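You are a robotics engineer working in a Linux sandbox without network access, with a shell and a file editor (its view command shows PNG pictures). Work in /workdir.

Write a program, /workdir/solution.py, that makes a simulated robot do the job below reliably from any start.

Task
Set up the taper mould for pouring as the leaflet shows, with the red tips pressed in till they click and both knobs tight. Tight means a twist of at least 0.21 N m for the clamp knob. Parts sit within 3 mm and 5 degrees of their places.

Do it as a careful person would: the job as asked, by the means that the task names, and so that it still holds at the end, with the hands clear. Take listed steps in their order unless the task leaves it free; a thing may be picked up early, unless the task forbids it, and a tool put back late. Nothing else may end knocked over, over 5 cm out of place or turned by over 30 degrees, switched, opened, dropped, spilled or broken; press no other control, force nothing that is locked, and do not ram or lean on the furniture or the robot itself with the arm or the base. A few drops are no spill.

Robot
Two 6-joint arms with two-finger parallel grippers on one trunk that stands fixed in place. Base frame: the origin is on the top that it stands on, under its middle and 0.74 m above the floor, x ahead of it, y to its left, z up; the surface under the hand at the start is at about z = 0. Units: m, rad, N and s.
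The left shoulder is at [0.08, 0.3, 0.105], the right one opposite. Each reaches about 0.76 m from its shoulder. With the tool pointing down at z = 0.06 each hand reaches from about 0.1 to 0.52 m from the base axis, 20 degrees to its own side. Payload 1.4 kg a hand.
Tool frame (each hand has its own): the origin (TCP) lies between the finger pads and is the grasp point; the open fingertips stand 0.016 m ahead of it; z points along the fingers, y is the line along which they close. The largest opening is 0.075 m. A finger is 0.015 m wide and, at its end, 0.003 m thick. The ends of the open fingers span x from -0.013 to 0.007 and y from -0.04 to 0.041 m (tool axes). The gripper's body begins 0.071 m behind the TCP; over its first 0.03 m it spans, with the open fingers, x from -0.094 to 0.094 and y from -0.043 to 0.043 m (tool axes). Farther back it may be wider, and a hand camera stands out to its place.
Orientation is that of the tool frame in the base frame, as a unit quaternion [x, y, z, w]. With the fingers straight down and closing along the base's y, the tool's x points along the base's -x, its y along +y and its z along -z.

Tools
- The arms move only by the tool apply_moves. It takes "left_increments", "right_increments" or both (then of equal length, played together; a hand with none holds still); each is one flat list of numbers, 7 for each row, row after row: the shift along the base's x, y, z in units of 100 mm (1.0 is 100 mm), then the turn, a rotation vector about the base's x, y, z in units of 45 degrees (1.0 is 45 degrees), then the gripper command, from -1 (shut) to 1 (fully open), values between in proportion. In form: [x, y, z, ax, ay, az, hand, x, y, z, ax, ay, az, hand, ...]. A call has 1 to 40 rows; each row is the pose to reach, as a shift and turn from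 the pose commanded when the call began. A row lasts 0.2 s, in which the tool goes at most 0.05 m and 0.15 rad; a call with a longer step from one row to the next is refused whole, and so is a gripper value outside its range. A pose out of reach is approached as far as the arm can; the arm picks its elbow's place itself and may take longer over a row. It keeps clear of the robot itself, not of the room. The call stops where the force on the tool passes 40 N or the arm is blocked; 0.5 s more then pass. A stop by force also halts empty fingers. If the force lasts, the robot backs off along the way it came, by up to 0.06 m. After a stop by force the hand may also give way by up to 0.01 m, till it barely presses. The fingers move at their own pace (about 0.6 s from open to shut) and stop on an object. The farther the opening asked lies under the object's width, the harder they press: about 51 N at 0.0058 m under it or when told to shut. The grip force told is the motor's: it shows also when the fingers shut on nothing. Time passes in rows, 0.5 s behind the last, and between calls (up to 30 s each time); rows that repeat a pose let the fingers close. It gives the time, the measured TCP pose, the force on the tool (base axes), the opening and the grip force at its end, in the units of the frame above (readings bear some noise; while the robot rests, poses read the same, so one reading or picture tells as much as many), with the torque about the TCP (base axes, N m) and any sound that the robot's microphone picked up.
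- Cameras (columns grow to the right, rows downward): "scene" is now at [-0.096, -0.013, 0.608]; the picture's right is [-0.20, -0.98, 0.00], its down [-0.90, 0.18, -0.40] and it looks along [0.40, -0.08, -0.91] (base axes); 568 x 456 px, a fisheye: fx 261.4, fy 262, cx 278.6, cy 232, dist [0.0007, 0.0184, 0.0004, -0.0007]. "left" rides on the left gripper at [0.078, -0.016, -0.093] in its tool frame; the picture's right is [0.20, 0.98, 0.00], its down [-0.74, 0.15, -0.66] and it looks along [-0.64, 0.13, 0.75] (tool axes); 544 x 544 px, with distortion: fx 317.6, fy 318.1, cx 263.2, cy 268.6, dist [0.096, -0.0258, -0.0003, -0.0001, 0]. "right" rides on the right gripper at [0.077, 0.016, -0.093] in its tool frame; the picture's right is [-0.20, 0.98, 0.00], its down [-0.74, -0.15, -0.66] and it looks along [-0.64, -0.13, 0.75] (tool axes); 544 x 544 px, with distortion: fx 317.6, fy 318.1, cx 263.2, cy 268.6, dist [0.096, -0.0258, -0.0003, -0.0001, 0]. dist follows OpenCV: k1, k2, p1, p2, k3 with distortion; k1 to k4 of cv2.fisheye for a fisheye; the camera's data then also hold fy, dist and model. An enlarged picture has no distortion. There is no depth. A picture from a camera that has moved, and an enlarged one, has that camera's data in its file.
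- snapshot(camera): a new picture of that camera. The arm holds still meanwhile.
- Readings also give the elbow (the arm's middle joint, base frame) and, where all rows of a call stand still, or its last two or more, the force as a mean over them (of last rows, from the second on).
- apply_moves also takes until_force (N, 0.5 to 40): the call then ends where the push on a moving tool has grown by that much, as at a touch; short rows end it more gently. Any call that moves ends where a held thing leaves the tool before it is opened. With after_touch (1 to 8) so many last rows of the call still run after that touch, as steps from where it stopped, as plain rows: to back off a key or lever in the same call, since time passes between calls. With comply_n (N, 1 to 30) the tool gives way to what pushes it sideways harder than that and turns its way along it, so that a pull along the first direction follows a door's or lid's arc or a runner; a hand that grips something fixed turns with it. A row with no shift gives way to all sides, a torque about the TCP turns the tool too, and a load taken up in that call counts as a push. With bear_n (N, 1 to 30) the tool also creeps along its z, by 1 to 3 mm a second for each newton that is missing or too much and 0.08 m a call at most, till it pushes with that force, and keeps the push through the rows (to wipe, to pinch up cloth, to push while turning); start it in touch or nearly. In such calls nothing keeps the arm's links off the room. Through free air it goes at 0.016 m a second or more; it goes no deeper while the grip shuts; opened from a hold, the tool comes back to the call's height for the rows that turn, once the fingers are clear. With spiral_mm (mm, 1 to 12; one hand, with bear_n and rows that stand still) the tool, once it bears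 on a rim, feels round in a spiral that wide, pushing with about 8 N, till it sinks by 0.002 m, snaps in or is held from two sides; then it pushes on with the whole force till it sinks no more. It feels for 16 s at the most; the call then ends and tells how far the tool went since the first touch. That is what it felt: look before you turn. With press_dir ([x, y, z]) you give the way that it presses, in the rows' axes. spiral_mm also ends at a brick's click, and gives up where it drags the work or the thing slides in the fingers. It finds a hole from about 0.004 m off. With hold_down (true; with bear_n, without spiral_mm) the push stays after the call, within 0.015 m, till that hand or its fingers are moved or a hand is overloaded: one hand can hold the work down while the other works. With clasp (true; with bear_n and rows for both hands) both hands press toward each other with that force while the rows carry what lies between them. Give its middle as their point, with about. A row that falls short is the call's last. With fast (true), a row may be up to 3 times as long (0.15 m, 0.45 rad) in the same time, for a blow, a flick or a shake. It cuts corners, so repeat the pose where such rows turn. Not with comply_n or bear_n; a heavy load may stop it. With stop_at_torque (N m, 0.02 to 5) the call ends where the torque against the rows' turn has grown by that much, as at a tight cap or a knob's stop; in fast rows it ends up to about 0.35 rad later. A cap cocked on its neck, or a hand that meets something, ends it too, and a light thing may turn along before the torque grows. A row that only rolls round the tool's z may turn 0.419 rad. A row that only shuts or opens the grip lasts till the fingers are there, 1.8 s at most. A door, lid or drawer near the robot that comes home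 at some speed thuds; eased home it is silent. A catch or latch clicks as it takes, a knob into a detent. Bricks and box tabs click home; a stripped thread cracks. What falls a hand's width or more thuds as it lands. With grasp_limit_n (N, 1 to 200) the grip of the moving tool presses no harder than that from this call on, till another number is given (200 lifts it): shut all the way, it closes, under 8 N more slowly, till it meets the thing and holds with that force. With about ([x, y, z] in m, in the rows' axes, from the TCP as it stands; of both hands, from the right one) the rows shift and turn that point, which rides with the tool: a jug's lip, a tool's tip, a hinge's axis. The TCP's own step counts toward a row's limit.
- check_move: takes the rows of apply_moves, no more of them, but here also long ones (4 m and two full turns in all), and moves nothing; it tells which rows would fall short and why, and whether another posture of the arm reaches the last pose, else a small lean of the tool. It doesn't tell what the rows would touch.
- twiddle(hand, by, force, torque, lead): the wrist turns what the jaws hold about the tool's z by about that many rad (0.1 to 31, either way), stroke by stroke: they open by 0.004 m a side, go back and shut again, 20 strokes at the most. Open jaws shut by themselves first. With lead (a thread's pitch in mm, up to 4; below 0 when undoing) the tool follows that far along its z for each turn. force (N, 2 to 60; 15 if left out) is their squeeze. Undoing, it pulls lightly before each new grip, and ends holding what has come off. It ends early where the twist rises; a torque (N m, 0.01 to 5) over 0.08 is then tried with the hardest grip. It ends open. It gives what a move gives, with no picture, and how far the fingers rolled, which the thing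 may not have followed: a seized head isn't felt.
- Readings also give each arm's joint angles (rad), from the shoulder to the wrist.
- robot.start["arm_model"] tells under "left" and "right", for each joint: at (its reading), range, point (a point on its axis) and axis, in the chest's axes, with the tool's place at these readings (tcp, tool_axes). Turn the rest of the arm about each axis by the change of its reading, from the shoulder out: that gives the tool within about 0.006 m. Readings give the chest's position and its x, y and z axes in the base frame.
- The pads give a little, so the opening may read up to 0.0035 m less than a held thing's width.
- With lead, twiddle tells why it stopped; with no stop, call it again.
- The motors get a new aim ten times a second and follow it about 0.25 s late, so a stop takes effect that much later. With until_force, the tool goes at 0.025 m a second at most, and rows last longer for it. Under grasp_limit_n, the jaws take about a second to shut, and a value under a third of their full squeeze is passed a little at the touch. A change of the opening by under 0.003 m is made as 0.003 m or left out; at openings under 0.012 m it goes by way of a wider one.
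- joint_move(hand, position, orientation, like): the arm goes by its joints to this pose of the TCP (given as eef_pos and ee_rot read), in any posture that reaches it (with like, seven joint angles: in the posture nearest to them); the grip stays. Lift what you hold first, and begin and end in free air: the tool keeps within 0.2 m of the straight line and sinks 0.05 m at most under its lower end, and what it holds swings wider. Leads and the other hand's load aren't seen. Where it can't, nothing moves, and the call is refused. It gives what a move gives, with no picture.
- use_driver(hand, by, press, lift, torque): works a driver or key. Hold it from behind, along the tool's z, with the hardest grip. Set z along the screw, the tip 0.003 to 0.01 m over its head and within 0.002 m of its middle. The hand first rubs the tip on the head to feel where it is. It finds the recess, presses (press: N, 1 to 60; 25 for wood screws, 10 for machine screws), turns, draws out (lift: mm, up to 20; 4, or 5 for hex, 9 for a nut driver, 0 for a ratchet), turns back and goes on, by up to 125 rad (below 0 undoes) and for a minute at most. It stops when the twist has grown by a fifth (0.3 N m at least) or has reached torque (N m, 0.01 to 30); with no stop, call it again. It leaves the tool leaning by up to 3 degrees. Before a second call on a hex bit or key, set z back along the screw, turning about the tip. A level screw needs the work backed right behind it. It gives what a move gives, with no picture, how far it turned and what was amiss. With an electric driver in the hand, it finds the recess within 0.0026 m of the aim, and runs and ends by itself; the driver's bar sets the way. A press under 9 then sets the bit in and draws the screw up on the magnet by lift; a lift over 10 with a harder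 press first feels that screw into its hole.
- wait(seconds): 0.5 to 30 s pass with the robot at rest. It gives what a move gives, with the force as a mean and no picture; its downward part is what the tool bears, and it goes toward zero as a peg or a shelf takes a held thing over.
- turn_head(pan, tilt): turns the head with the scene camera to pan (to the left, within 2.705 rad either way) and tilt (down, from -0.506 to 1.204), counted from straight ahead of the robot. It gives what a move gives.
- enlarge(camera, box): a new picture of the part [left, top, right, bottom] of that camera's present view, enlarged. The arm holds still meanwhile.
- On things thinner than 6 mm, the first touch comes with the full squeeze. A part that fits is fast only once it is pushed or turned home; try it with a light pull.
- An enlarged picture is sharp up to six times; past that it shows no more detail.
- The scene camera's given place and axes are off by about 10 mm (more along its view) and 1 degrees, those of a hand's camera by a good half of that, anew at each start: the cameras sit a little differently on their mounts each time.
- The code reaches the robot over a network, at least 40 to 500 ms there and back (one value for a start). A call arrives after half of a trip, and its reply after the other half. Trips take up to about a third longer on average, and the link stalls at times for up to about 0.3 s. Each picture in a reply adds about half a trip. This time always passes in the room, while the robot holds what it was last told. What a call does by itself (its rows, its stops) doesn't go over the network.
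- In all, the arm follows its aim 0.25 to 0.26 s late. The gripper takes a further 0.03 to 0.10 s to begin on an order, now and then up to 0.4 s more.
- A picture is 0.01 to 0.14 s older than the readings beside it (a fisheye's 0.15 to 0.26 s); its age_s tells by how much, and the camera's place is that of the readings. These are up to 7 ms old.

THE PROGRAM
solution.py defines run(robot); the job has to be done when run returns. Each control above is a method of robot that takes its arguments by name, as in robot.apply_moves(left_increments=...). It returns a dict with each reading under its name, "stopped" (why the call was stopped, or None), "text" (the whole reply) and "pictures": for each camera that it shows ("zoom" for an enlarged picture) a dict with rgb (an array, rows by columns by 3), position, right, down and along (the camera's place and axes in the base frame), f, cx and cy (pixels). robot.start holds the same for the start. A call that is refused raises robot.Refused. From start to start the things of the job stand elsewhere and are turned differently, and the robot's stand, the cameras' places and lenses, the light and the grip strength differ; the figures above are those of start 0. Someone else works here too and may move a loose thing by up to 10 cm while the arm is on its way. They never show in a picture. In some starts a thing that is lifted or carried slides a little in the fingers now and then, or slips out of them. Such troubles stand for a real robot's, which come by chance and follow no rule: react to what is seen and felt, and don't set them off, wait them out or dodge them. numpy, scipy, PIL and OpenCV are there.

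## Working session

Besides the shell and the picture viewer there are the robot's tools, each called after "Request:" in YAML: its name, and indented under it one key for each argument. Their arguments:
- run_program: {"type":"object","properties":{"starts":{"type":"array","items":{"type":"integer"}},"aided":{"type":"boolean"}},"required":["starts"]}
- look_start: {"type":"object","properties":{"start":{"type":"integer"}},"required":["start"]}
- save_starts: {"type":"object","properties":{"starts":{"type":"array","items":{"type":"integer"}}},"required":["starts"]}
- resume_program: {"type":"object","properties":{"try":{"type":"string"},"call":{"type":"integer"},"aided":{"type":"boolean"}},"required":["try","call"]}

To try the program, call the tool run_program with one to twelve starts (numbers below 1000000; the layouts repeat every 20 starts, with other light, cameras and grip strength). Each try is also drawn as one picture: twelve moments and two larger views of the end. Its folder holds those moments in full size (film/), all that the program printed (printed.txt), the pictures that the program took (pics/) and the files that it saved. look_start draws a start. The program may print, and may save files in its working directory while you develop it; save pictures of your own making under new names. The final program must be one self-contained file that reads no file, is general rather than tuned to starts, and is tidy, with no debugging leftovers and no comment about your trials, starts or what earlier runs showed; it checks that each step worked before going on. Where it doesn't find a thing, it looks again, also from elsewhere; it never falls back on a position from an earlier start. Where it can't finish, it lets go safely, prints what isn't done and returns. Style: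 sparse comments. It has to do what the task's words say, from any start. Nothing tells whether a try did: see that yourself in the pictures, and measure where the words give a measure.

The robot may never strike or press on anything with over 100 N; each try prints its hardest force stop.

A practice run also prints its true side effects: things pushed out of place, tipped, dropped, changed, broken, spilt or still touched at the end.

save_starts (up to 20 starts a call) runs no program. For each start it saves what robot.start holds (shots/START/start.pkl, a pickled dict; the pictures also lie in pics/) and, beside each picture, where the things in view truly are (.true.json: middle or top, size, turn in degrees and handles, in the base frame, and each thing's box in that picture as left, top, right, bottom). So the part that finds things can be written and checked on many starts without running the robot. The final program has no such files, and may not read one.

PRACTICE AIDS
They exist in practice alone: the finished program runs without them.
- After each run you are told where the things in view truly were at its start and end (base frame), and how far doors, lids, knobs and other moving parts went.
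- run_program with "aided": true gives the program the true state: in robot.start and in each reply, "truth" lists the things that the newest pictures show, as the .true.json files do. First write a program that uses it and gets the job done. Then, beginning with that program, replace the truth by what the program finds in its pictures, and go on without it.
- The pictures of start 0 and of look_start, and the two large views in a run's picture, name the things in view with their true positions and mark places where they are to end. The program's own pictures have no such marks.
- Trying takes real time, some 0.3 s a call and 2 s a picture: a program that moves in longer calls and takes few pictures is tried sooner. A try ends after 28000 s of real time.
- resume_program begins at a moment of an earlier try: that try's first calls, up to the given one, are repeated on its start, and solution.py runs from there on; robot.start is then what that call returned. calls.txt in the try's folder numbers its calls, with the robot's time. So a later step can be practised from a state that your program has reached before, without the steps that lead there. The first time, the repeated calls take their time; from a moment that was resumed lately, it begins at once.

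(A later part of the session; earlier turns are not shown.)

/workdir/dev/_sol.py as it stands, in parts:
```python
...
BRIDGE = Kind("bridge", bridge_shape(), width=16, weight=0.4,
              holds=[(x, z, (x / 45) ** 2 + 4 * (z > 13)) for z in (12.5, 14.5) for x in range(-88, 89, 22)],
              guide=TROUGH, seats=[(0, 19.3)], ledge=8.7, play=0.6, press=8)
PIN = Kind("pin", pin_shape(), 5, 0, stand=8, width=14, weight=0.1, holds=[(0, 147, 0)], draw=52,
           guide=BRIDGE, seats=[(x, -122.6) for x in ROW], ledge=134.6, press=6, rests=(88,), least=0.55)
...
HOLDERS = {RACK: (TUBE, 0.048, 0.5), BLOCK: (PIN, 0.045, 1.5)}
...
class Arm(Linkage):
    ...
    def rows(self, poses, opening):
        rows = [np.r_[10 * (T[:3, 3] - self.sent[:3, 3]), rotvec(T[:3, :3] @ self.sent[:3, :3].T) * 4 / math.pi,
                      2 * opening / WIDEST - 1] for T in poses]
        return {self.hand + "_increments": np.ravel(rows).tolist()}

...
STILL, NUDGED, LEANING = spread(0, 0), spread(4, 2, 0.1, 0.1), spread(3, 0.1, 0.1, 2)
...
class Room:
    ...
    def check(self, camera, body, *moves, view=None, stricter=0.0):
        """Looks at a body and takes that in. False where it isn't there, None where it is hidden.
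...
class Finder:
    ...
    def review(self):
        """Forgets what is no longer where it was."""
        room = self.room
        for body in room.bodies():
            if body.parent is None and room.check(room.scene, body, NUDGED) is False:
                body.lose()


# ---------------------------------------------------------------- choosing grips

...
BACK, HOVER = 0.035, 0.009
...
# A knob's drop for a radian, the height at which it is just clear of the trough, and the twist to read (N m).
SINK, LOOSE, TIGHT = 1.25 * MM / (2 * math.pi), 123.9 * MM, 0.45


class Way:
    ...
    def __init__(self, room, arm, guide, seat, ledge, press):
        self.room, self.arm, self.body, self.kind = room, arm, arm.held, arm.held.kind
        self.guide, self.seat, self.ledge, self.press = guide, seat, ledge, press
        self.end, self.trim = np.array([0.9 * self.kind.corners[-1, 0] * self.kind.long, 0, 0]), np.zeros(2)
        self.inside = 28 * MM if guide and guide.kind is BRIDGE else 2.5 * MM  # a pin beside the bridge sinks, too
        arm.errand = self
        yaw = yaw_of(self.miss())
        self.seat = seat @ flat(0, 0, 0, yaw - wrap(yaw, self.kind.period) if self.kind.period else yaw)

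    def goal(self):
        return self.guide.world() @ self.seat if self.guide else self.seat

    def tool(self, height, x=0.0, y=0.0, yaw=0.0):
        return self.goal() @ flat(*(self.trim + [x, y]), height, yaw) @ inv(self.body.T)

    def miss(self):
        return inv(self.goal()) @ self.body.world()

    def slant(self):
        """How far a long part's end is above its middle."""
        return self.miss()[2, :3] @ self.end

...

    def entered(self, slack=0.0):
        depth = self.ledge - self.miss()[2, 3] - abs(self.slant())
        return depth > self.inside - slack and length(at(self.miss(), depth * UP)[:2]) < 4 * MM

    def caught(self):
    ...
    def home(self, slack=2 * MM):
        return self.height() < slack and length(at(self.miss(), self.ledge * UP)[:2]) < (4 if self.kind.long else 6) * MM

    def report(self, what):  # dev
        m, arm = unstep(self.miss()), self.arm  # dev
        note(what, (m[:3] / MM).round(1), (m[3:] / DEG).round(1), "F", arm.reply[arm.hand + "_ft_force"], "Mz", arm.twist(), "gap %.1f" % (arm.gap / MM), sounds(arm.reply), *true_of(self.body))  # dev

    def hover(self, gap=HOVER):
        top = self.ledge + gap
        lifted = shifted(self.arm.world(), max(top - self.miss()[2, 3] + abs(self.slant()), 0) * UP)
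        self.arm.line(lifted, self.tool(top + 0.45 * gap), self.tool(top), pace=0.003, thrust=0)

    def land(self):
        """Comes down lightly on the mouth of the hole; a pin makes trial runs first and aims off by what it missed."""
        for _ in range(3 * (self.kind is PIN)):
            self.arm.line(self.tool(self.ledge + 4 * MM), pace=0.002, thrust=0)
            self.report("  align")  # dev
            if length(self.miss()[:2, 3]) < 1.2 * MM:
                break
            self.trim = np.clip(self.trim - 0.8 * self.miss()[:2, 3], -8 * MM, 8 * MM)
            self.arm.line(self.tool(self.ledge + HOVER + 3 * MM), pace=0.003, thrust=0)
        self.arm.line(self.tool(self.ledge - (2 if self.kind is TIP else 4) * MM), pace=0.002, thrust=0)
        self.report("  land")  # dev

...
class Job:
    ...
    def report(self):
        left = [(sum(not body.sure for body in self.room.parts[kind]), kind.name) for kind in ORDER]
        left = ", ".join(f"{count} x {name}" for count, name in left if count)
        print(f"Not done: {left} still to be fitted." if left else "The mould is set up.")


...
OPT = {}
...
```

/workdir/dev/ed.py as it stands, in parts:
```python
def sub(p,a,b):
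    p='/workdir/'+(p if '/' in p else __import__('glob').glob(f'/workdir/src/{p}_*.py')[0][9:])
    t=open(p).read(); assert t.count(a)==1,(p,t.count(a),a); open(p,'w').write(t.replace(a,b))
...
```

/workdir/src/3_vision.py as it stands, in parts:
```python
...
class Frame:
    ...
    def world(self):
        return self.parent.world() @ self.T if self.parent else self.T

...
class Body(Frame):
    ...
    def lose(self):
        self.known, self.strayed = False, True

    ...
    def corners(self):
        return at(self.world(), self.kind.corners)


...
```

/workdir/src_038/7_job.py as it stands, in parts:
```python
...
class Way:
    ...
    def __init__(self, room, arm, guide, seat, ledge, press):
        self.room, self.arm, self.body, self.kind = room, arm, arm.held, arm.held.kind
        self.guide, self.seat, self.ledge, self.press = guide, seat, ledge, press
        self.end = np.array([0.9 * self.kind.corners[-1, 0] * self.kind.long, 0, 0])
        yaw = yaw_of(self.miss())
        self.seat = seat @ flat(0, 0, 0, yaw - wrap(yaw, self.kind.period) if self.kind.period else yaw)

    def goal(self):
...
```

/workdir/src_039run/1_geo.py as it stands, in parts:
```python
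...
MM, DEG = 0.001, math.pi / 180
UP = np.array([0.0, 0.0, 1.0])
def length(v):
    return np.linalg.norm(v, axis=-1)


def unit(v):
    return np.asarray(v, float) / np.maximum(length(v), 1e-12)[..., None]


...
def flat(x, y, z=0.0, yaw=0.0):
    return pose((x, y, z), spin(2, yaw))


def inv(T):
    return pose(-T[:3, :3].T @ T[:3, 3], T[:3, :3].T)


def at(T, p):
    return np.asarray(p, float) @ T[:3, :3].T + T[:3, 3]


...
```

```bash
cd /workdir && cat src/5_room.py
```

```text
# ---------------------------------------------------------------- the room: what is where, and ways through it

CLEAR = 0.025
FLOOR = linalg.block_diag(spread(0.12, 0.08), 1e-4) ** 2
STILL, NUDGED, LEANING = spread(0, 0), spread(4, 2, 0.1, 0.1), spread(3, 0.1, 0.1, 2)
# share: how many of the edges in view are found; evidence: those found less those missed; accept takes the fit in.
Fit = collections.namedtuple("Fit", "share evidence shown surprise accept")


def behind(P, eye, centres, radii):
    """Which points have one of the balls between them and the eye."""
    far = length(centres - eye) > radii + 0.025
    centres, radii = centres[far] - eye, radii[far]
    along = unit(P - eye) @ centres.T
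    return (((centres ** 2).sum(1) - along ** 2 < radii ** 2) & (along > 0) & (along < length(P - eye)[:, None])).any(1)


class Room:
    def __init__(self, robot):
        self.robot, self.rng, self.belief = robot, np.random.default_rng(0), Belief()
        self.arms = [Arm(robot, self.belief, hand) for hand in SIDE]
        self.scene = Camera(self.belief, "scene", robot.start["pictures"]["scene"])
        self.head = camera_pose(robot.start["pictures"]["scene"])
        self.stand, self.walls, self.barred = robot_shape(), Shape(), {arm: [] for arm in self.arms}
        self.shoulders = Shape().drum(60, 0, 160, 88, -300).drum(60, 0, 160, 88, 300).drum(0, 0, 120, 75)
        self.parts = {kind: [Body(self.belief, kind) for _ in range(kind.count)] for kind in KINDS}
        self.base = self.parts[BASE][0]
        for holder, (kind, pitch, lean) in HOLDERS.items():
            for k, body in enumerate(self.parts[kind]):
                body.put(flat((k - 2) * pitch, 0, kind.stand), spread(0.3, 0.1, 0.1, lean), self.parts[holder][0])

    def bodies(self):
        return [body for group in self.parts.values() for body in group if body.found()]

    def family(self, body):
        return [body] + [kin for child in self.bodies() if child.parent is body for kin in self.family(child)]

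    def out_of_bounds(self, P):
        """Which points are off the table or beyond both arms' reach."""
        far = np.min([length(P - arm.mount[:3, 3]) for arm in self.arms], 0) > 0.68
        return far | (P[:, 0] < -0.07) | (self.walls.distance(P) < 0.012)

    def other(self, arm):
        return self.arms[1 - self.arms.index(arm)]

    # -------- looking

    def turn_head(self, pan, tilt):
        self.robot.turn_head(pan=pan, tilt=tilt)
        head = camera_pose(self.robot.snapshot(camera="scene")["pictures"]["scene"])
        self.scene.T, self.head = head @ inv(self.head) @ self.scene.T, head
        self.scene.loosen(spread(3, 0.4))

    def look(self, camera, points, border=12):
        picture = self.robot.enlarge(camera=camera.name, box=camera.box(np.reshape(points, (-1, 3)), border))["pictures"]["zoom"]
        if camera.parent:
            camera.parent.keep_up(picture)
        return View(picture, camera)

    def behind_arms(self, P, camera):
        hidden = np.zeros(len(P), bool)
        for arm in self.arms:
            margin = 1 * MM if camera is arm.camera else 4 * MM if arm.calibrated else 12 * MM
            hidden |= behind(P, camera.world()[:3, 3], arm.hull(), RADII + margin)
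        return hidden

    def visible(self, view, body, x):
        """The edges of a body and what it carries that the view shows, were the body moved by x."""
        T, camera, family = body.world(), view.camera.world(), self.family(body)
        eye = at(inv(T @ step(x)), camera[:3, 3])
        places, edges = [inv(T) @ kin.world() for kin in family], []
        for kin, place in zip(family, places):
            own = kin.kind.shape.outline(at(inv(place), eye))
            own["point"] = at(place, own["point"])
            own["along"], own["inward"] = own["along"] @ place[:3, :3].T, own["inward"] @ place[:3, :3].T
            for other, its in zip(family, places):
                if other is not kin:
                    own = own[other.kind.shape.distance(at(inv(its), own["point"])) > 1.5 * MM]
            edges.append(own)
        edges = np.concatenate(edges)
        for kin, place in zip(family, places):
            edges = edges[~kin.kind.shape.hides(at(inv(place), edges["point"]), at(inv(place), eye), -0.6 * MM)]
        if body.kind is TIP and isinstance(body.parent, Arm):  # the jaws squash it
            squash = np.clip(1 - body.parent.gap / 0.0296, 0, 0.12)
            edges["point"] -= squash * np.outer(edges["point"] @ body.T[1, :3], body.T[1, :3])
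        whole, P = len(edges), at(T @ step(x), edges["point"])
        seen = view.inside(view.pixel(at(inv(camera), P))) & ~self.behind_arms(P, view.camera)
        for other in self.bodies():
            if other not in family:
                back = inv(other.world())
                seen[seen] = ~other.kind.shape.hides(at(back, P[seen]), at(back, camera[:3, 3]), 0.5 * MM)
        return edges[seen], seen.sum() / max(whole, 1)

    def match(self, view, body, moved=STILL, unsure=0.0):
        """Fits a body that may have moved by about that much to a view. None where it is hidden.

        unsure: the share of its first doubt that the camera's arm gets back.
        """
        camera, lens = view.camera, np.eye(len(self.belief.P))[view.camera.slots[6]]
        M, H = inv(camera.world()) @ body.world(), np.vstack([body.against(camera), lens])
        extra = np.zeros(len(lens))
        if unsure:
            extra[camera.parent.slots[:24]] = (unsure * ERROR_SIZES.ravel()) ** 2
        loose = linalg.block_diag(body.own(moved) @ body.own(moved).T, 0) + H * extra @ H.T
        C = H @ self.belief.P @ H.T + FLOOR + loose
        enough = 0.45 if body.kind is PIN and isinstance(body.parent, Arm) and camera is self.scene else 0.12
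        edges, shown = self.visible(view, body, np.zeros(6))
        if len(edges) < 14 or shown < enough:
            return None
        fits = [view.track(M, x, C, edges, (5, 3, 2)) for x in view.guesses(M, C, edges, self.rng)]
        x = max(fits, key=lambda fit: fit[1] - 0.004 * fit[0] @ np.linalg.solve(C, fit[0]))[0]
        edges, shown = self.visible(view, body, x)
        edges = edges[~view.burnt(*view.project(M, x, edges)[:2])] if len(edges) else edges
        if len(edges) < 14 or shown < enough:
            return None
        x, share, A, z = view.track(M, x, C, edges, (3, 2, 2))
        R = np.eye(7) + A @ FLOOR @ A.T
        surprise = self.belief.surprise(A @ H, z, R + A @ loose @ A.T)
        trace(view, body, M, x, edges, shown, share, surprise, A, z)  # dev
        fitted, zoom, share = M @ step(x), camera.lens + x[6], share * (surprise < 45)

        def measure():
            off = np.r_[unstep(inv(fitted) @ inv(camera.world()) @ body.world()), camera.lens - zoom]
            return A @ np.vstack([body.against(camera), lens]), z - A @ (x + off)

        def accept():
            body.loosen(moved)
            self.belief.P += np.diag(extra)
            self.belief.update(measure, R)

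        return Fit(share, (2 * share - 1) * edges["weight"].sum(), shown, surprise, accept)

    def check(self, camera, body, *moves, view=None, stricter=0.0):
        """Looks at a body and takes that in. False where it isn't there, None where it is hidden.

        Where it fits poorly as it is, it may have moved in one of these ways.
        """
        view = view or self.look(camera, [kin.corners() for kin in self.family(body)])
        best = self.match(view, body)
        if best is None:
            return None
        score = best.share
        for moved in moves:
            fit = self.match(view, body, moved) if best.share < 0.65 else None
            if fit and fit.share - 0.08 - 0.003 * fit.surprise > score:
                best, score = fit, fit.share - 0.08 - 0.003 * fit.surprise
        if body.kind is BLOCK and score < 0.5 and camera is not self.scene:  # the arm is far from where it was calibrated
            fit = self.match(view, body, unsure=0.5)
            if fit and fit.share > score + 0.25:
                note("unsure", score, fit.share)  # dev
                fit.accept()
                score = 0
        if body.kind is BLOCK and score < 0.85:  # its pins may lean, each in its own way
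            return all(self.check(camera, pin, LEANING, view=view) is not False for pin in self.family(body)[1:])
        if score < body.kind.least + stricter - 0.12 * (body.kind is PIN and camera is not self.scene):
            return False
        best.accept()
        return True

    def suppose(self, view, body, T):
        """The fit of a body taken to be at about T, or one of no worth where that is not borne out."""
        kind, was, P = body.kind, (body.T, body.parent, body.known), self.belief.P.copy()
        A = spread(10, 10, 0.5, 2) if toppled(T) else spread(14, 2.5 if kind.long else 14 if kind.period else 0.1, 0.1, 0.1)
        body.put(T, A)
        fit = self.match(view, body)
        (body.T, body.parent, body.known), self.belief.P = was, P

        def accept():
            body.put(T, A)
            fit.accept()

        least = kind.least + (0.1 if not toppled(T) else -0.05 if kind is TUBE else 0.05)
        if not fit or fit.share < least or toppled(T) and fit.shown < 0.7:
            return Fit(0, 0, 0, 0, None)
        return fit._replace(evidence=fit.evidence * (0.85 if toppled(T) else 1), accept=accept)

    def calibrate(self, arm):
        """Looks at the base from several sides, or else at other long parts; that shows the errors of arm and camera."""
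        arm.opening, targets, postures, worth = WIDEST, [], [], []
        self.park(self.other(arm))
        for body in self.parts[BASE] + self.parts[TROUGH] + self.parts[BRACE]:
            height = max(kin.middle()[2] for kin in self.family(body)) - 0.03 * (body is self.base)
            for x in (-0.08, 0, 0.08) if body.known and body.parent is None else ():
                for q in self.viewpoints(arm, np.r_[at(body.T, (x, 0, 0))[:2], height], (0.22, 0.28)):
                    uv = arm.camera.pixel(body.corners(), arm.fk(q) @ arm.camera.T)
                    cut = np.maximum(np.abs(uv - arm.camera.c) / arm.camera.c - 0.9, 0).sum()
                    targets.append(body), postures.append(q), worth.append(0.8 * (body is self.base) - 0.15 * cut)
        if not targets:
            raise Trouble("the base can't be looked at")
        postures, novelty, fits = np.array(postures), np.full(len(targets), 9.0), 0
        score = worth - 0.045 * length(postures - arm.posture())
        for _ in range(10):
            q, body = postures[score.argmax()], targets[score.argmax()]
            note("  calibrating on", body.kind.name, novelty[score.argmax()], worth[score.argmax()])  # dev
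            self.travel(arm, q)
            if self.check(self.scene, body, spread(1, 0.5, 0.1, 0.1)) is False:
                raise Trouble(f"the {body.kind.name} has moved")
            fits += bool(self.check(arm.camera, body))
            novelty = np.minimum(novelty, length(postures - q))
            score = novelty + worth - 9 * (novelty < 0.3)
            if fits == 6:
                break
        if fits < 4:
            raise Trouble("the base is not seen")
        arm.calibrated = True
        note("calibrated", arm.hand, arm.errors[0] / DEG, arm.camera.T[:3, 3] / MM)  # dev
        state(self, [self.base])  # dev

    # -------- moving

    def clearance(self, arm, postures, gap, gripped=None):
        """For each posture and each ball of arm and load, how far it keeps from everything beyond its margin."""
        P, size = arm.balls(postures, gap), RADII + MARGINS + (0 if arm.calibrated else 12 * MM)
        links = np.arange(len(RADII) - len(LINKS), len(RADII))
        if arm.held and not gripped:
            T = arm.fk(postures) @ arm.held.T
            P = np.concatenate([P, arm.held.kind.skin @ T[:, :3, :3].transpose(0, 2, 1) + T[:, None, :3, 3]], 1)
            size = np.r_[size, np.zeros(len(arm.held.kind.skin))]
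        d = P[..., 2].copy()
        solids = [(pose(), self.stand, links[:3]), (pose(), self.walls, [])]
        solids += [(b.world(), b.kind.shape, FINGERS if b is gripped else []) for b in self.bodies() if b is not arm.held]
        for T, shape, exempt in solids:
            if shape.solids:
                low, high = shape.bounds()
                near = length(P - at(T, (low + high) / 2)) < length(high - low) / 2 + size + CLEAR
                near[:, exempt] = False
                d[near] = np.minimum(d[near], shape.distance(at(inv(T), P[near])))
        other = self.other(arm).hull()
        for k in [] if gripped else [*range(0, 9, 2), *range(len(HAND), len(RADII))]:
            if length(P[:, 0] - other[k]).min() < 0.35:
                d = np.minimum(d, length(P - other[k]) - RADII[k])
        hand = np.delete(np.arange(len(size)), links)
        for k in links[:8]:
            d[:, hand] = np.minimum(d[:, hand], length(P[:, hand] - P[:, k, None]) - RADII[k])
        return d - size

    def risk(self, arm, postures):
        """How likely the robot is to bar each posture; it keeps its hands well away from its shoulders and trunk."""
        P = arm.ideal.balls(postures - arm.errors[0], 0.045)[:, :-len(LINKS)]
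        depth = RADII[:-len(LINKS)] - self.shoulders.distance(P.reshape(-1, 3)).reshape(P.shape[:2])
        barred = ((postures < arm.low) | (postures > arm.high)).any(1)
        for q in self.barred[arm]:
            barred |= length(postures - q) < 0.12
        return np.where(barred, math.inf, ramp(depth.max(1), -0.025, 0.045) ** 1.5)

    def allows(self, arm, postures):
        """Asks the robot about the risky ones, a little nearer to its body, and remembers a no."""
        for q in postures[self.risk(arm, postures) > 0]:
            self.park(self.other(arm))
            T = arm.ideal.fk(q - arm.errors[0])
            nearest = min((centre for centre, _, _ in self.shoulders.solids), key=lambda centre: length(centre - T[:3, 3]))
            rows = arm.rows([shifted(T, 4 * MM * unit(nearest - T[:3, 3]))], 0.047)
            if "no clear posture" in self.robot.check_move(**rows)["text"]:
                note("barred", arm.hand, q, self.risk(arm, q[None]))  # dev
                self.barred[arm].append(q)
                return False
        return True

    def rate(self, arm, routes):
        """For each route of postures: its cost, closely spaced postures, and the rows needed up to each."""
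        paths = []
        for route in routes:
            route = np.array(route)
            sweep = length(np.diff(arm.balls(route, 0.0), axis=0)).max(1)
            marks = np.r_[0, np.cumsum(sweep + 0.05 * length(np.diff(route, axis=0)) + 1e-6)]
            s = np.linspace(0, 1, 8 + int(marks[-1] / 0.022))
            s = marks[-1] * (s - 0.1 * np.sin(2 * math.pi * s))
            paths.append(np.stack([np.interp(s, marks, angles) for angles in route.T], 1))
        room = self.clearance(arm, np.concatenate(paths), max(arm.gap, arm.opening)).min(1)
        rated = []
        for path, c in zip(paths, np.split(room, np.cumsum([len(p) for p in paths]))):
            T = arm.fk(path)
            shift = length(np.diff(T[:, :3, 3], axis=0))
            turn = length(np.diff(T[:, :3, :3], axis=0).reshape(-1, 9)) / math.sqrt(2)
            sweep, tight = np.maximum(shift, 0.15 * turn), np.minimum(c[1:], c[:-1])
            rows = np.max([shift / 0.043, turn / 0.128, sweep / (0.008 + 1.4 * np.maximum(tight, 0))], 0)
            hit = max(min(c[0], c[-1], 2 * MM) - c.min(), 0)
            cost = rows.sum() + 300 * sweep @ (1 - ramp(tight, 0, CLEAR)) ** 2 + 2e4 * hit
            rated.append((cost, hit, path, np.r_[0, np.cumsum(rows)]))
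        return rated

    def travel(self, arm, goal):
        """Moves to a posture round whatever is in the way, the slower the closer it comes."""
        arm.anchor()
        start = arm.posture()
        ups = [[arm.raised(q, h) if h else q for h in (0, 0.035, 0.08, 0.16)] for q in (start, goal)]
        routes = [[start, a, (a + b) / 2, b, goal] for a in ups[0] for b in ups[1]]
        turns = [[start, a, np.r_[p[0], q[1:]], b, goal] for a in ups[0] for b in ups[1] for p, q in ((a, b), (b, a))] * OPT.get("turns", 1)
        best = None
        for attempt in range(10):
            for route, rating in zip(routes, self.rate(arm, routes)):
                if best is None or rating[0] < best[0][0]:
                    best = rating, route
            (cost, hit, path, rows), route = best
            if hit == 0 and (cost < rows[-1] + 14 or attempt > 2):
                break
            noise = self.rng.normal(size=(20, 3, 6)) * self.rng.choice([0.05, 0.15, 0.4], (20, 1, 1))
            noise[:, 1, 1] -= np.abs(noise[:, 1, 0])
            routes = [[start, *np.clip(route[1:4] + n * [[0.4], [1], [0.4]], arm.low + 0.05, arm.high - 0.05), goal]
                      for n in noise] + turns * (hit > 0 and attempt == 0)
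        note("travel", arm.hand, "tries", attempt, "cost %.0f rows %.0f hit %.1f" % (cost, rows[-1], hit / MM))  # dev
        if hit > 2 * MM:
            raise Trouble("there is no free way")
        ticks = np.linspace(0, rows[-1], int(rows[-1]) + 2)
        ticks = np.r_[ticks[1:-1], ticks[-1] - 0.3 * ticks[1], ticks[-1]]
        if not arm.follow(np.stack([np.interp(ticks, rows, angles) for angles in path.T], 1)):
            raise Trouble("the arm was stopped")
        if np.greater(apart(arm.world(), arm.fk(goal)), (0.025, 6 * DEG)).any():
            arm.settle()
            raise Trouble("the arm was held up")

    def park(self, arm, swing=0.0):
        """Folds the arm back, swung aside by that much where there is room."""
        goals = np.array([np.r_[share * swing, PARK[1:]] for share in (1, 0.6, 0.3, 0)])
        goal = goals[np.r_[self.clearance(arm, goals[:-1], WIDEST).min(1) > 0.02, True].argmax() if swing else 0]
        if np.abs(arm.posture() - goal).max() > 0.1:
            self.travel(arm, goal)

    def free_spots(self, body, tilt=0.0):
        """Poses on the bare table with room round them, the nearest to the robot's middle first."""
        kind, spots = body.kind, []
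        solids = [(b.world(), b.kind.shape) for b in self.bodies() if b is not body] + [(pose(), self.stand), (pose(), self.walls)]
        yaws = np.arange(12 if tilt else 6 if kind.long else 1) * math.pi / 6
        for x, y, yaw in itertools.product(np.arange(0.12, 0.46, 0.04), np.arange(-0.32, 0.33, 0.04), yaws):
            spot = kind.resting(x, y, yaw, tilt)
            P = at(spot, kind.skin)
            if P[:, 0].min() > 0.04 and all(shape.distance(at(inv(T), P)).min() > 0.022 for T, shape in solids):
                spots.append(spot)
        return sorted(spots, key=lambda T: length(T[:2, 3] - [0.25, 0]))

    def viewpoints(self, arm, target, distances):
        """Postures in free air from which the hand's camera looks at a point."""
        postures = []
        for heading, lean, far in itertools.product(np.arange(24) * math.pi / 12, (-0.55, -0.3, 0, 0.25, 0.5), distances):
            camera = aim((0, 0, 0), heading, lean) @ arm.camera.T
            q = arm.ik(backed(pose(target, camera[:3, :3]), far) @ inv(arm.camera.T), 0.12)
            postures += [] if q is None else [q]
        postures = np.reshape(postures, (-1, 6))
        if not len(postures):
            return postures
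        return postures[(self.clearance(arm, postures, WIDEST).min(1) > 0.015) & (self.risk(arm, postures) == 0)]
```

```bash
cd /workdir && sed -n 286,442p src/7_job.py
```

```text
            arm.opening, left = KNOB.width + 0.012, (self.seat[2, 3] - floor) / SINK
            if knob.sure or left < 0.2:
                break
            self.turn(self.yaw(), self.start, 0.14)
            if count % 5 == 1:
                self.watch()
            arm.opening, pace = 0.0, 0.14 if self.seat[2, 3] > LOOSE + 0.2 * MM else 0.055
            free = self.turn(self.start, max(self.end, self.start - left), pace, stop_at_torque=0.2, grasp_limit_n=30)
            note("stroke", count, "z %.2f yaw %.0f" % (self.seat[2, 3] / MM, self.yaw() / DEG), arm.reply[arm.hand + "_ft_force"], arm.twist(), arm.gap / MM, sounds(arm.reply), *true_of(knob))  # dev
            if arm.gap < KNOB.width - 5 * MM:
                knob.seated = False
                knob.lose()
                raise Trouble("the knob has come off its post")
            knob.sure = not free and self.tighten()
            self.sink(self.start)
        other.sure &= top - self.seat[2, 3] < 25 * DEG * SINK
        note("SCREWED", knob.sure, self.seat[2, 3] / MM, "turned", (top - self.seat[2, 3]) / SINK / DEG)  # dev
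        arm.opening = KNOB.width + 0.012
        self.turn(self.yaw(), 0, 0.14)
        arm.let_go(arm.opening, BACK)


# ---------------------------------------------------------------- the job

class Job:
    def __init__(self, robot):
        self.robot, self.room = robot, Room(robot)
        self.finder, self.origin, self.part, self.patience = Finder(self.room), None, None, 0

    def begin(self):
        for arm in self.room.arms:
            arm.follow(np.linspace(arm.posture(), PARK, 19)[1:])
        self.room.turn_head(0.0, 1.1)
        self.finder.search((BASE, BLOCK, RACK) + ORDER)
        state(self.room)  # dev
        for arm in self.room.arms:
            if self.room.base.known and not arm.calibrated:
                self.attempt(self.room.calibrate, arm)
        self.finder.map_fixtures()

    def busy(self):
        return next((arm for arm in self.room.arms if arm.held), None)

    def approach(self, arm, body, G):
        """Brings the open hand round a part."""
        room, kind = self.room, body.kind
        room.park(room.other(arm))
        if not arm.calibrated:
            room.calibrate(arm)
        arm.opening = min(kind.width + ROOMY, WIDEST)
        room.travel(arm, arm.reach(backed(body.world() @ G, BACK)))
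        view, holder = room.look(arm.camera, [kin.corners() for kin in room.family(body.parent or body)]), body.parent
        if holder and room.check(arm.camera, holder, NUDGED, view=view) is False and not room.check(room.scene, holder):
            raise Trouble(f"the {holder.kind.name} is not where it was")
        seen = room.check(arm.camera, body, spread(6, 4 + 10 * (kind is KNOB), 2, 1), view=view, stricter=-0.12 * body.lies())
        if self.finder.reconsider(view, body):
            raise Trouble(f"the {kind.name} lies otherwise than it seemed")
        if not seen and not body.seated:
            self.finder.shun(body)
            raise Trouble(f"the {kind.name} is not where it was")
        state(room, [body])  # dev
        for back, pace in ((0.7 * BACK, 0.006), (0.012, 0.004)):
            tool = body.world() @ G
            if not arm.line(backed(tool, back), tool, pace=pace):
                room.barred[arm].append(arm.reach(tool))
                raise Trouble(f"the hand is stopped short of the {kind.name}")
            room.check(arm.camera, body)
            note("at grip", unstep(inv(body.world() @ G) @ arm.world())[:3] / MM)  # dev
            if apart(body.world() @ G, arm.world())[0] < 1.5 * MM:
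                break

    def pick(self, arm, body, G, draw):
        self.part, kind = body, body.kind
        self.approach(arm, body, G)
        arm.grip(kind.squeeze)
        note("shut", arm.gap / MM, arm.reply[arm.hand + "_grip_force"])  # dev
        if not kind.width - 7 * MM < arm.gap < kind.width + 4 * MM:
            body.lose()
            raise Trouble(f"the {kind.name} is not gripped")
        self.origin, self.patience = (body.parent, body.T, inv(G)), body.failures + 2
        body.attach(arm)
        arm.held, arm.errand = body, None
        self.centre(arm)
        arm.line(shifted(arm.world(), draw * UP), pace=0.005, thrust=0)
        self.room.check(arm.camera, body, *arm.slips())
        note("in hand", unstep(inv(G) @ inv(body.T))[:3] / MM, unstep(inv(G) @ inv(body.T))[3:] / DEG, "gap %.1f" % (arm.gap / MM), *true_of(body))  # dev

    def centre(self, arm):
        """Takes in that the jaws have centred and squared what they hold."""
        body = arm.held

        def residual(T):
            hold = at(inv(T), PAD) * [body.kind.long, 0, 1]
            return np.array([at(T, hold)[1], T[1, 2], T[1, 0] * body.kind.long])

        body.loosen(adjoint(pose(at(inv(body.T), PAD))) @ spread(2.7, 1 + 2 * body.kind.long, 0.7, 1))
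        body.constrain(residual, [0.4 * MM, 0.5 * DEG, 0.5 * DEG])

    def sight(self, way):
        """Looks at the held part and its place, with the hand's camera and from above. Tells whether both are seen."""
        room, arm, body, guide = self.room, way.arm, way.body, way.guide
        if not arm.holds():
            raise Trouble(f"the {body.kind.name} has slipped out")
        spots = [body.corners(), at(way.goal(), body.kind.corners[[0, -1]] * 1.5)]
        place_seen = part_seen = False
        for camera, wide in ((arm.camera, True), (arm.camera, False), (room.scene, True)):
            view = room.look(camera, np.vstack(spots + [guide.corners()] * wide))
            if wide:
                place_seen |= bool(room.check(camera, room.base, spread(2, 1, 0.1, 0.1), view=view))
            if guide is not room.base or not wide:
                room.check(camera, guide, view=view)
            part_seen |= bool(room.check(camera, body, *arm.slips(), view=view))
        return place_seen and part_seen

    def carry(self, arm, guide, seat, ledge, press):
        """Brings the held part over a seat, turned as suits the arm."""
        room, body = self.room, arm.held
        if not arm.holds():
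            raise Trouble(f"the {body.kind.name} has slipped out")
        way = Way(room, arm, guide, seat, ledge, press)
        cost, turn, _ = rate_places(room, arm, body, way.goal(), [inv(body.T)], ledge, press)[0]
        if cost == math.inf:
            return None
        way.seat = way.seat @ flat(0, 0, 0, turn)
        room.travel(arm, arm.reach(way.tool(ledge + HOVER + 5 * MM)))
        return way

    def insert(self, way):
        """Gets the held part as far in as it will go. Tells whether it is home."""
        kind, body, clicks = way.kind, way.body, way.body.clicks
        for again in range(4):
            if not way.entered():
                way.hover(2 * MM if again and kind is TUBE else HOVER)  # a wedged tube would lift the brace
            if not self.sight(way) and not way.entered():
                raise Trouble(f"the {kind.name} or its place is not seen")
            way.report("hover")  # dev
            if not way.entered():
                way.land()
            if kind is TIP:
                way.click(rock=again > 0)
            else:
                way.lower()
                if kind is not PIN and way.height() > 2.5 * MM and way.arm.holds():
                    way.sweep() if way.caught() else way.feel()
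                    way.lower()
            body.loosen(way.arm.play(CREEP))
            self.sight(way)
            way.report("down")  # dev
            if kind is TIP and body.clicks > clicks:
                return True
            if way.home((5 if kind is PIN else 2) * MM) and (kind is not TIP or body.clicks):
                return kind not in (TIP, PIN)
        if not way.entered(1.3 * MM * (kind is TUBE)):
            way.hover()
            if kind is not PIN:
                self.put_down(way.arm)
            raise Trouble(f"the {kind.name} doesn't go in")
```

```bash
cd /workdir && cat dev/ed.py dev/build.py dev/t_r2.py; sed -n 1,400p src/2_parts.py | grep -n "Kind(\|HOLDERS\|ORDER\|ROW" 
```

```text
def sub(p,a,b):
    p='/workdir/'+(p if '/' in p else __import__('glob').glob(f'/workdir/src/{p}_*.py')[0][9:])
    t=open(p).read(); assert t.count(a)==1,(p,t.count(a),a); open(p,'w').write(t.replace(a,b))
def cut(p,a,b,new):
    p='/workdir/'+(p if '/' in p else __import__('glob').glob(f'/workdir/src/{p}_*.py')[0][9:])
    t=open(p).read(); i=t.index(a); j=t.index(b,i) if b else len(t); open(p,'w').write(t[:i]+new+t[j:])
"""build.py [dev]: concatenate src into solution.py; without dev, lines marked '# dev' are dropped"""
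import sys,glob
def text(dev):
    t=''.join(open(f).read() for f in sorted(glob.glob('/workdir/src/[0-9]_*.py')))
    if not dev: return ''.join(l for l in t.splitlines(True) if not l.rstrip().endswith('# dev'))
    return t+open('/workdir/dev/hooks.py').read()+open('/workdir/dev/inject.py').read()
if __name__=='__main__':
    dev=len(sys.argv)>1
    t=text(dev)+''.join('\n'+a for a in sys.argv[2:])+('\n' if dev else '')
    compile(t,'solution.py','exec'); open('/workdir/solution.py','w').write(t); print(len(t.splitlines()),'lines')
from t_v import *
import time
S.trace=lambda *a:0; OPT.update(eval(sys.argv[1]))
feed=Feed('039_start100'); DEV['rec']=feed
job=load_checkpoint('/workdir/runs/039_start100/cp0363.pkl',feed); room=job.room; room.allows=lambda *a:True
body=next(b for b in room.parts[TIP] if not b.seated); S.note=lambda *a: print('  ',*a) if a[0]=='travel' else 0
print(room.walls.solids[:3])
for n in range(4):
    spot=room.free_spots(body)[3*n]; cost,arm,G=plan(room,body,spot,0,0); arm.adrift=False
    arm.follow=lambda ps,*a,**kw: (setattr(arm,'q',ps[-1]-arm.error(arm.causes_at(ps[-1]))),setattr(arm,'causes',arm.causes_at(arm.q)),True)[-1]
    arm.follow([PARK]); arm.opening=arm.gap=.047; q=arm.reach(backed(body.world()@G,BACK)); t=time.time()
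    c=room.clearance(arm,q[None],.047)[0]; print(arm.hand,cost,q.round(2),c.min().round(4),c.argmin(),len(HAND),len(RADII))
    for f in (0,.25,.5,.75): 
        c=room.clearance(arm,np.r_[q[0]*f,q[1:]][None],.047)[0]; print('   swing',f,c.min().round(3),c.argmin(),end='')
    print()
    try: room.travel(arm,q); room.travel(arm,PARK)
    except Trouble as e: print(e)
    print('%.0fs'%(time.time()-t))
111:ROW, POSTS = (-80, -40, 0, 40, 80), (-148, 148)
119:    for x in ROW:
134:    for x in ROW:
154:    for x in ROW:
168:    for x in ROW:
212:BASE = Kind("base", base_shape(), stand=2.8)
213:RACK = Kind("tube rack", Shape().box(-122, 122, -24, 24, 0, 10))
214:BLOCK = Kind("pin block", Shape().box(-116, 116, -26, 26, 0, 52), least=0.1)
215:SHADOW = Kind("finished mould", Shape().box(-165, 165, -26, 26, 0, 120))
216:REST = Kind("brace rest", Shape().box(-121, -109, -32, 32, 0, 12).box(109, 121, -32, 32, 0, 12).box(-109, 109, -6, 6, 0, 4))
217:TIP = Kind("tip", tip_shape(), 5, 0, width=31, weight=0.15, holds=[(0, 23.5, 0)],
218:           guide=BASE, seats=[(x, 5.2) for x in ROW], ledge=6.8, play=0.1, squeeze=14, press=30, rests=(0, 90, 180))
219:BRACE = Kind("brace", brace_shape(), stand=12, width=44, weight=0.7,
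222:TUBE = Kind("tube", tube_shape(), 5, 0, stand=10, width=24, weight=0.5, holds=[(0, 86, 0), (0, 76, 0.6)], draw=45,
223:            guide=BRACE, seats=[(x, -47.8) for x in ROW], ledge=56.8, squeeze=60, press=22, rests=(0, 90))
224:TROUGH = Kind("trough", trough_shape(), width=52, weight=2.5, holds=[(x, 23, abs(x) / 50) for x in range(-60, 61, 20)],
226:KNOB = Kind("knob", knob_shape(), 2, math.pi / 4, width=31, weight=0.2, holds=[(0, 19, 0)],
228:BRIDGE = Kind("bridge", bridge_shape(), width=16, weight=0.4,
231:PIN = Kind("pin", pin_shape(), 5, 0, stand=8, width=14, weight=0.1, holds=[(0, 147, 0)], draw=52,
232:           guide=BRIDGE, seats=[(x, -122.6) for x in ROW], ledge=134.6, press=6, rests=(88,), least=0.55)
233:ORDER = (TIP, BRACE, TUBE, TROUGH, KNOB, BRIDGE, PIN)
234:KINDS = (BASE, RACK, BLOCK, REST, SHADOW) + ORDER
236:HOLDERS = {RACK: (TUBE, 0.048, 0.5), BLOCK: (PIN, 0.045, 1.5)}
```

```bash
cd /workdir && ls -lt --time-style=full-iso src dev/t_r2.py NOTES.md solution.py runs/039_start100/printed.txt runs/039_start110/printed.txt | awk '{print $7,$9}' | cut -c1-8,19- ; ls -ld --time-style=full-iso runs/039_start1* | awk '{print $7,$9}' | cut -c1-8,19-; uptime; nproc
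```

```text
05:35:19 dev/t_r2.py
05:06:53 runs/039_start110/printed.txt
03:50:32 runs/039_start100/printed.txt
03:33:09 NOTES.md
03:33:09 solution.py
 
 
 
05:31:38 5_room.py
05:28:14 3_vision.py
05:24:39 6_find.py
03:21:11 7_job.py
03:14:52 4_arm.py
03:14:29 2_parts.py
03:11:49 1_geo.py
03:50:49 runs/039_start100
05:06:22 runs/039_start101
04:55:43 runs/039_start103
04:54:43 runs/039_start105
05:00:10 runs/039_start106
04:53:08 runs/039_start107
04:47:17 runs/039_start109
05:07:37 runs/039_start110
04:58:14 runs/039_start111
04:51:50 runs/039_start117
04:56:05 runs/039_start118
03:48:55 runs/039_start119
 08:24:06 up 1 day,  6:19,  0 users,  load average: 0.00, 0.00, 0.00
2
```

```bash
cd /workdir && cp -r src src_0825 && cd dev && python3 - <<'E'
from ed import *
sub('5','(b, a))] * OPT.get("turns", 1)','(b, a))]')
sub('5','for attempt in range(10):','for attempt in range(40):')
sub('5','if hit == 0 and (cost < rows[-1] + 14 or attempt > 2):','if hit == 0 and (cost < rows[-1] + 14 or attempt > 2) or hit < 1.5 * MM and attempt > 8:')
sub('7','''SINK, LOOSE, TIGHT = 1.25 * MM / (2 * math.pi), 123.9 * MM, 0.45
''','''SINK, LOOSE, TIGHT = 1.25 * MM / (2 * math.pi), 123.9 * MM, 0.45
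ASIDE = np.array([(0, 0), (3.5, 0), (-3.5, 0), (0, 0), (6.5, 0), (-6.5, 0), (0, 3), (0, -3)]) * MM
''')
sub('7','''        self.end, self.trim = np.array([0.9 * self.kind.corners[-1, 0] * self.kind.long, 0, 0]), np.zeros(2)
        self.inside = 28 * MM if guide and guide.kind is BRIDGE else 2.5 * MM  # a pin beside the bridge sinks, too
''','''        self.end = np.array([0.9 * self.kind.corners[-1, 0] * self.kind.long, 0, 0])
        self.trim, self.aside = np.zeros((2, 2))
        self.inside = 28 * MM if guide and self.kind is PIN else 2.5 * MM  # a pin beside its hole may sink, too
''')
sub('7','flat(*(self.trim + [x, y]), height, yaw)','flat(*(self.trim + self.aside + [x, y]), height, yaw)')
sub('7','''    def entered(self, slack=0.0):
        depth = self.ledge - self.miss()[2, 3] - abs(self.slant())
        return depth > self.inside - slack and length(at(self.miss(), depth * UP)[:2]) < 4 * MM
''','''    def astray(self, height):
        """How far the part, at that height over its foot, is from the hole as seen or as aimed at."""
        off = at(self.miss(), height * UP)[:2]
        return min(length(off), length(off - self.aside))

    def entered(self, slack=0.0):
        depth = self.ledge - self.miss()[2, 3] - abs(self.slant())
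        return depth > self.inside - slack and self.astray(depth) < 4 * MM
''')
sub('7','length(at(self.miss(), self.ledge * UP)[:2]) < (4 if','self.astray(self.ledge) < (4 if')
sub('7','''    def hover(self, gap=HOVER):''','''    def vary(self, misses):
        """Aims aside after a miss, first along the head's line of sight, in which it judges worst."""
        x, y = unit(at(inv(self.goal()), self.room.scene.world()[:3, 3])[:2])
        self.aside = ASIDE[misses % len(ASIDE)] @ [[x, y], [-y, x]]

    def hover(self, gap=HOVER):''')
sub('7','''            if length(self.miss()[:2, 3]) < 1.2 * MM:
                break
            self.trim = np.clip(self.trim - 0.8 * self.miss()[:2, 3], -8 * MM, 8 * MM)
''','''            off = self.miss()[:2, 3] - self.aside
            if length(off) < 1.2 * MM:
                break
            self.trim = np.clip(self.trim - 0.8 * off, -8 * MM, 8 * MM)
''')
sub('7','''            if not way.entered():
                way.hover(2 * MM if again''','''            if not way.entered():
                way.vary((4 * body.failures + again) * (kind is PIN))
                way.hover(2 * MM if again''')
sub('6','''            if body.parent is None and room.check(room.scene, body, NUDGED) is False:
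                body.lose()''','''            if body.parent is None and room.check(room.scene, body, NUDGED) is False:
                load = self.load(body) if body.kind in HOLDERS else []
                gone = [part for part in load if room.check(room.scene, part, LEANING) is False]
                for lost in gone if 0 < len(gone) <= max(len(load) // 2, 1) else [body]:
                    lost.lose()''')
E
cd /workdir; grep -n "OPT\|DEV\|note(" src/* | grep -v "# dev$"; grep -n "def unit\|def at(" -A3 src/1_geo.py; grep -n "def lose" -B1 -A8 src/3_vision.py; cat dev/fake.py | head -70
```

```text
26:def unit(v):
27-    return np.asarray(v, float) / np.maximum(length(v), 1e-12)[..., None]
28-
29-
--
70:def at(T, p):
71-    return np.asarray(p, float) @ T[:3, :3].T + T[:3, 3]
72-
73-
240-
241:    def lose(self):
242-        self.known, self.strayed = False, True
243-
244-    def found(self):
245-        return self.known and (not isinstance(self.parent, Body) or self.parent.found())
246-
247-    def middle(self):
248-        return self.corners().mean(0)
249-
"""fake.py LAYOUT [slip call numbers]: kinematic stand-in, vision always says yes"""
from t_p import *
import traceback
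class Fake:
    class Refused(Exception): pass
    def __init__(s,job):
        s.job=job; s.T={a.hand:a.ideal.fk(a.q) for a in job.room.arms}; s.gap={h:.05 for h in s.T}; s.t=0; s.n=0; s.strokes=0; s.slips=[]
        s.start=s.reply()
    def reply(s,stopped=None):
        r=dict(time=s.t,stopped=stopped,text='',pictures={})
        for h,T in s.T.items():
            q=Linkage(h).ik(T,-.05); assert q is not None,(h,T)
            r.update({h+'_eef_pos':T[:3,3],h+'_ee_rot':Rotation.from_matrix(T[:3,:3]).as_quat(),h+'_joint angles':np.insert(q,2,0),h+'_finger_gap':s.gap[h],h+'_ft_force':[0,0,0],h+'_moment':[0,0,.5*(s.strokes>31)],h+'_grip_force':0})
        return r
    def apply_moves(s,**kw):
        s.n+=1
        for h in s.T:
            if h+'_increments' in kw:
                rows=np.reshape(kw[h+'_increments'],(-1,7)); x=rows[-1]; s.t+=.2*len(rows)+.5
                s.T[h]=pose(s.T[h][:3,3]+x[:3]/10,rot(x[3:6]*math.pi/4)@s.T[h][:3,:3])
                if x[6]>-1: s.gap[h]=(x[6]+1)/2*.075
                elif 'grasp_limit_n' in kw:
                    p=at(s.T[h],PAD); b=min((b for b in s.job.room.bodies() if b.kind in ORDER and (not b.seated or b.kind is KNOB)),key=lambda b:b.kind.shape.distance(at(inv(b.world()),[p]))[0]); s.gap[h]=b.kind.width
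                elif s.n in s.slips: s.gap[h]=0
        if 'grasp_limit_n' in kw and kw['grasp_limit_n']==14 and s.n%7: return dict(s.reply(),text='heard: snap')
        if 'stop_at_torque' in kw:
            s.strokes+=1
            if s.strokes>31: return s.reply('torque')
        return s.reply()
    def wait(s,seconds): return s.reply()
    def joint_move(s,hand,position,orientation,like):
        assert len(like)==7; s.T[hand]=pose(position,Rotation.from_quat(orientation).as_matrix()); return s.reply()
    def check_move(s,**kw): return dict(text="")
    def enlarge(s,camera,box):
        assert box[2]>box[0]
        return dict(pictures=dict(zoom=dict(rgb=np.zeros((64,64,3),'u1'),f=100,cx=32,cy=32,position=list(at(s.T.get(camera,pose()),s.job.room.arms[camera=='right'].eye)+0.001*np.random.randn(3)))))
job=prepared(int(sys.argv[1])); f=Fake(job); f.slips=[int(a) for a in sys.argv[2:]]; r=Rec.__new__(Rec); r.__dict__.update(r=f,Refused=f.Refused,n=0,t=0,truth=[],f=None); DEV['rec']=r
job.robot=job.room.robot=r; del job.room.park
for a in job.room.arms: a.robot=r; a.sent=f.T[a.hand]; a.read(f.start); a.calibrated=True; a.lag*=0
S.STIFFNESS*=1e3
Room.check=lambda *a,**k: True
Finder.reconsider=lambda *a: False
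S.checkpoint=lambda *a:0
t=time.time(); job.assemble(); job.finish(); job.report(); print(r.n,'calls',f.t,'s','cpu',time.time()-t)
```

```bash
cd /workdir && grep -n "failures" src/3_vision.py; cd dev && python3 - <<'E'
from ed import *
import re
sub('7','way.vary((4 * body.failures + again) * (kind is PIN))','way.vary(body.misses)')
sub('7','''            way.report("down")  # dev
''','''            way.report("down")  # dev
            body.misses += kind is PIN and not way.entered()
''')
E
grep -n "class Body" -A12 ../src/3_vision.py; cat t_u.py | head -40
```

```text
224:        self.strayed, self.failures, self.clicks = False, 0, 0
220:class Body(Frame):
221-    def __init__(self, belief, kind):
222-        super().__init__(belief, pose(), np.zeros(6))
223-        self.kind, self.known, self.seated, self.sure = kind, False, False, False
224-        self.strayed, self.failures, self.clicks = False, 0, 0
225-
226-    def lies(self):
227-        return self.parent is None and toppled(self.T)
228-
229-    def own(self, A):
230-        """Doubt in the body's axes; for one that lies, it is given in the table's."""
231-        return adjoint(pose(self.kind.core, self.T[:3, :3].T)) @ A if self.lies() else A
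232-
"""t_u.py 'OPT' RUNS: pins replayed; error of the estimate (pin less bridge) at the first landing"""
from t_v import *
S.trace=lambda *a:0; OPT.update(eval(sys.argv[1])); errs=[]
for run in sys.argv[2:]:
    feed=Feed(run); DEV['rec']=feed; out=[]
    for cp in sorted(glob.glob(f'/workdir/runs/{run}/cp*.pkl')):
        job=load_checkpoint(cp,feed); feed.n=int(cp[-8:-4]); room=job.room
        if next((k for k in ORDER if not all(b.seated for b in room.parts[k])),None) is not PIN or job.busy(): continue
        def note(*a):
            if a[0]=='unsure': out.append('U%.2f>%.2f'%a[1:])
            if a[0]=='in hand': out.append('h%.0f,%.0f'%(a[1][0],a[1][2]))
            if a[0]=='hover':
                pin=job.busy().held; m=at(pin.world(),np.array([0,0,.077])); T=[t for t in feed.truth if t['name']=='wick pin']; Bt=[t for t in feed.truth if t['name']=='wick bridge']
                if T and Bt:
                    t=min(T,key=lambda t:length(m-t['centre'])); e=(m-room.parts[BRIDGE][0].middle()-np.array(t['centre'])+Bt[0]['centre'])/MM
                    if length(e)<30: out.append('e%.0f,%.0f,%.0f'%tuple(e)); errs.append(length(e[:2]))
                raise End('')
        S.note=note; out.append('|')
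        try: job.fit(PIN)
        except (End,Trouble) as e: out.append('' if isinstance(e,End) else 'T('+str(e)[4:16]+')')
    print(run[-3:],*out,flush=True)
print('rms',np.sqrt(np.mean(np.square(errs))),len(errs))
```

```bash
cd /workdir/dev && python3 - <<'E'
from ed import *
sub('3','self.strayed, self.failures, self.clicks = False, 0, 0','self.strayed, self.failures, self.misses, self.clicks = False, 0, 0, 0')
E
echo "Body.misses=0" >> t_v.py
cd /workdir && python3 dev/build.py dev 'OPT=dict()' && cd dev && (timeout 200 python3 fake.py 3 2>&1 | tail -3 | cut -c1-200) & sleep 9; cd /workdir/dev; (timeout 150 python3 t_r2.py '{}' 2>&1 | grep -v swing | cut -c1-120 | tail -18); wait
```

```text
2508 lines
Not done: 1 x knob still to be fitted.
912 calls 1239.0000000000032 s cpu 52.43924117088318
[(array([1.1 , 0.  , 0.75]), array([0.4 , 1.5 , 0.75]), False), (array([0.5 , 0.96, 0.75]), array([1.  , 0.54, 0.75]), F
left 2.8371619774592363 [ 2.47 -0.14  2.29  1.25  1.78 -0.64] 0.0241 13 72 87
   travel left tries 7 cost 115 rows 55 hit 0.0
   travel left tries 9 cost 80 rows 53 hit 0.0
14s
left 3.164595283703548 [ 2.54  0.01  2.24  1.29  1.84 -0.55] 0.0232 13 72 87
   travel left tries 6 cost 57 rows 43 hit 0.0
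   travel left tries 11 cost 88 rows 41 hit 0.0
12s
left 3.366222410998382 [ 2.35 -0.32  2.35  1.21  1.69 -0.78] 0.0162 79 72 87
   travel left tries 4 cost 86 rows 43 hit 0.0
   travel left tries 7 cost 83 rows 42 hit 0.0
9s
left 2.6345252448534016 [ 2.47 -0.14  2.29  1.25  1.78 -0.64] 0.0241 13 72 87
   travel left tries 5 cost 82 rows 50 hit 0.0
   travel left tries 4 cost 110 rows 55 hit 0.0
8s
```

```bash
cd /workdir && grep -n "truth" dev/hooks.py dev/inject.py | cut -c1-220; grep -n "def halt" -A8 dev/hooks.py | cut -c1-160; grep -n "cap" dev/hooks.py | cut -c1-200; df -h /workdir | tail -1; du -sh runs/039_start101
```

```text
dev/hooks.py:22:                         q=arm and arm.q, way=arm and arm.way, sent=arm and arm.sent, held=bool(arm and arm.held), truth=DEV['rec'].truth), f)
dev/hooks.py:44:    truth = DEV['rec'].truth
dev/hooks.py:49:        c = [t for t in truth if t['name'] == NAMES.get(b.kind.name)]
dev/hooks.py:58:        s.r, s.Refused, s.start, s.n, s.t, s.truth = robot, robot.Refused, robot.start, 0, 0.0, []
dev/hooks.py:65:        t = r.get('truth')
dev/hooks.py:67:            s.truth = t['things'] if isinstance(t, dict) else t
dev/hooks.py:94:    c = [t for t in DEV['rec'].truth if t['name'] == NAMES.get(body.kind.name) and length(t['centre'] - m) < 0.02]
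120:def halt():
121-    DEV['troubles'] = DEV.get('troubles', 0) + 1
122-    if DEV['troubles'] >= OPT.get('troubles', 99):
123-        raise Trouble('too many troubles')
124-
125-
126-def load_checkpoint(path, robot):
127-    ids = dict(_ids(), robot=robot, first=True)
128-
81:            if s.n > OPT.get('cap', 2500):
82:                raise SystemError('call cap')
/dev/vda        252G   13G   69G  16% /
189M	runs/039_start101
```

```bash
cd /workdir && sed -n '42,55p;90,99p' dev/hooks.py | cut -c1-200; grep -n "OPT" dev/inject.py | cut -c1-140; python3 dev/build.py dev 'OPT=dict(cap=2600,troubles=16)'; tail -2 solution.py
```

```text
def state(room, only=None):
    truth = DEV['rec'].truth
    for b in room.bodies():
        if only is not None and b not in only:
            continue
        m = b.middle()
        c = [t for t in truth if t['name'] == NAMES.get(b.kind.name)]
        t = min(c, key=lambda t: length(t['centre'] - m)) if c else None
        sd = np.sqrt(np.diag(b.against(None) @ room.belief.P @ b.against(None).T))
        note('   ', b.kind.name, (m / MM).round(1), 'yaw %.1f tilt %.1f' % (yaw_of(b.world()) / DEG, tilt_of(b.world()) / DEG), 'sd', (sd[:3] / MM).round(1),
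             *(('true', (np.array(t['centre']) / MM).round(), t['yaw'], t['tilt']) if t and length(t['centre'] - m) < 0.05 else ()))




def true_of(body):
    m = body.middle()
    c = [t for t in DEV['rec'].truth if t['name'] == NAMES.get(body.kind.name) and length(t['centre'] - m) < 0.02]
    return ('true', c[0]['centre'], c[0]['foot_top_z'], c[0]['tilt']) if c else ()


def _ids():
    g = globals()
5:    return int(os.getcwd().rsplit('start', 1)[1]) if 'start' in os.getcwd() else OPT.get('start')
27:    for name, left, tilt in OPT.get('lay', {}).get(scenario(), []):
36:    angle = OPT.get('skew', {}).get(scenario(), {}).get(way.kind.name)
2508 lines

OPT=dict(cap=2600,troubles=16)
```

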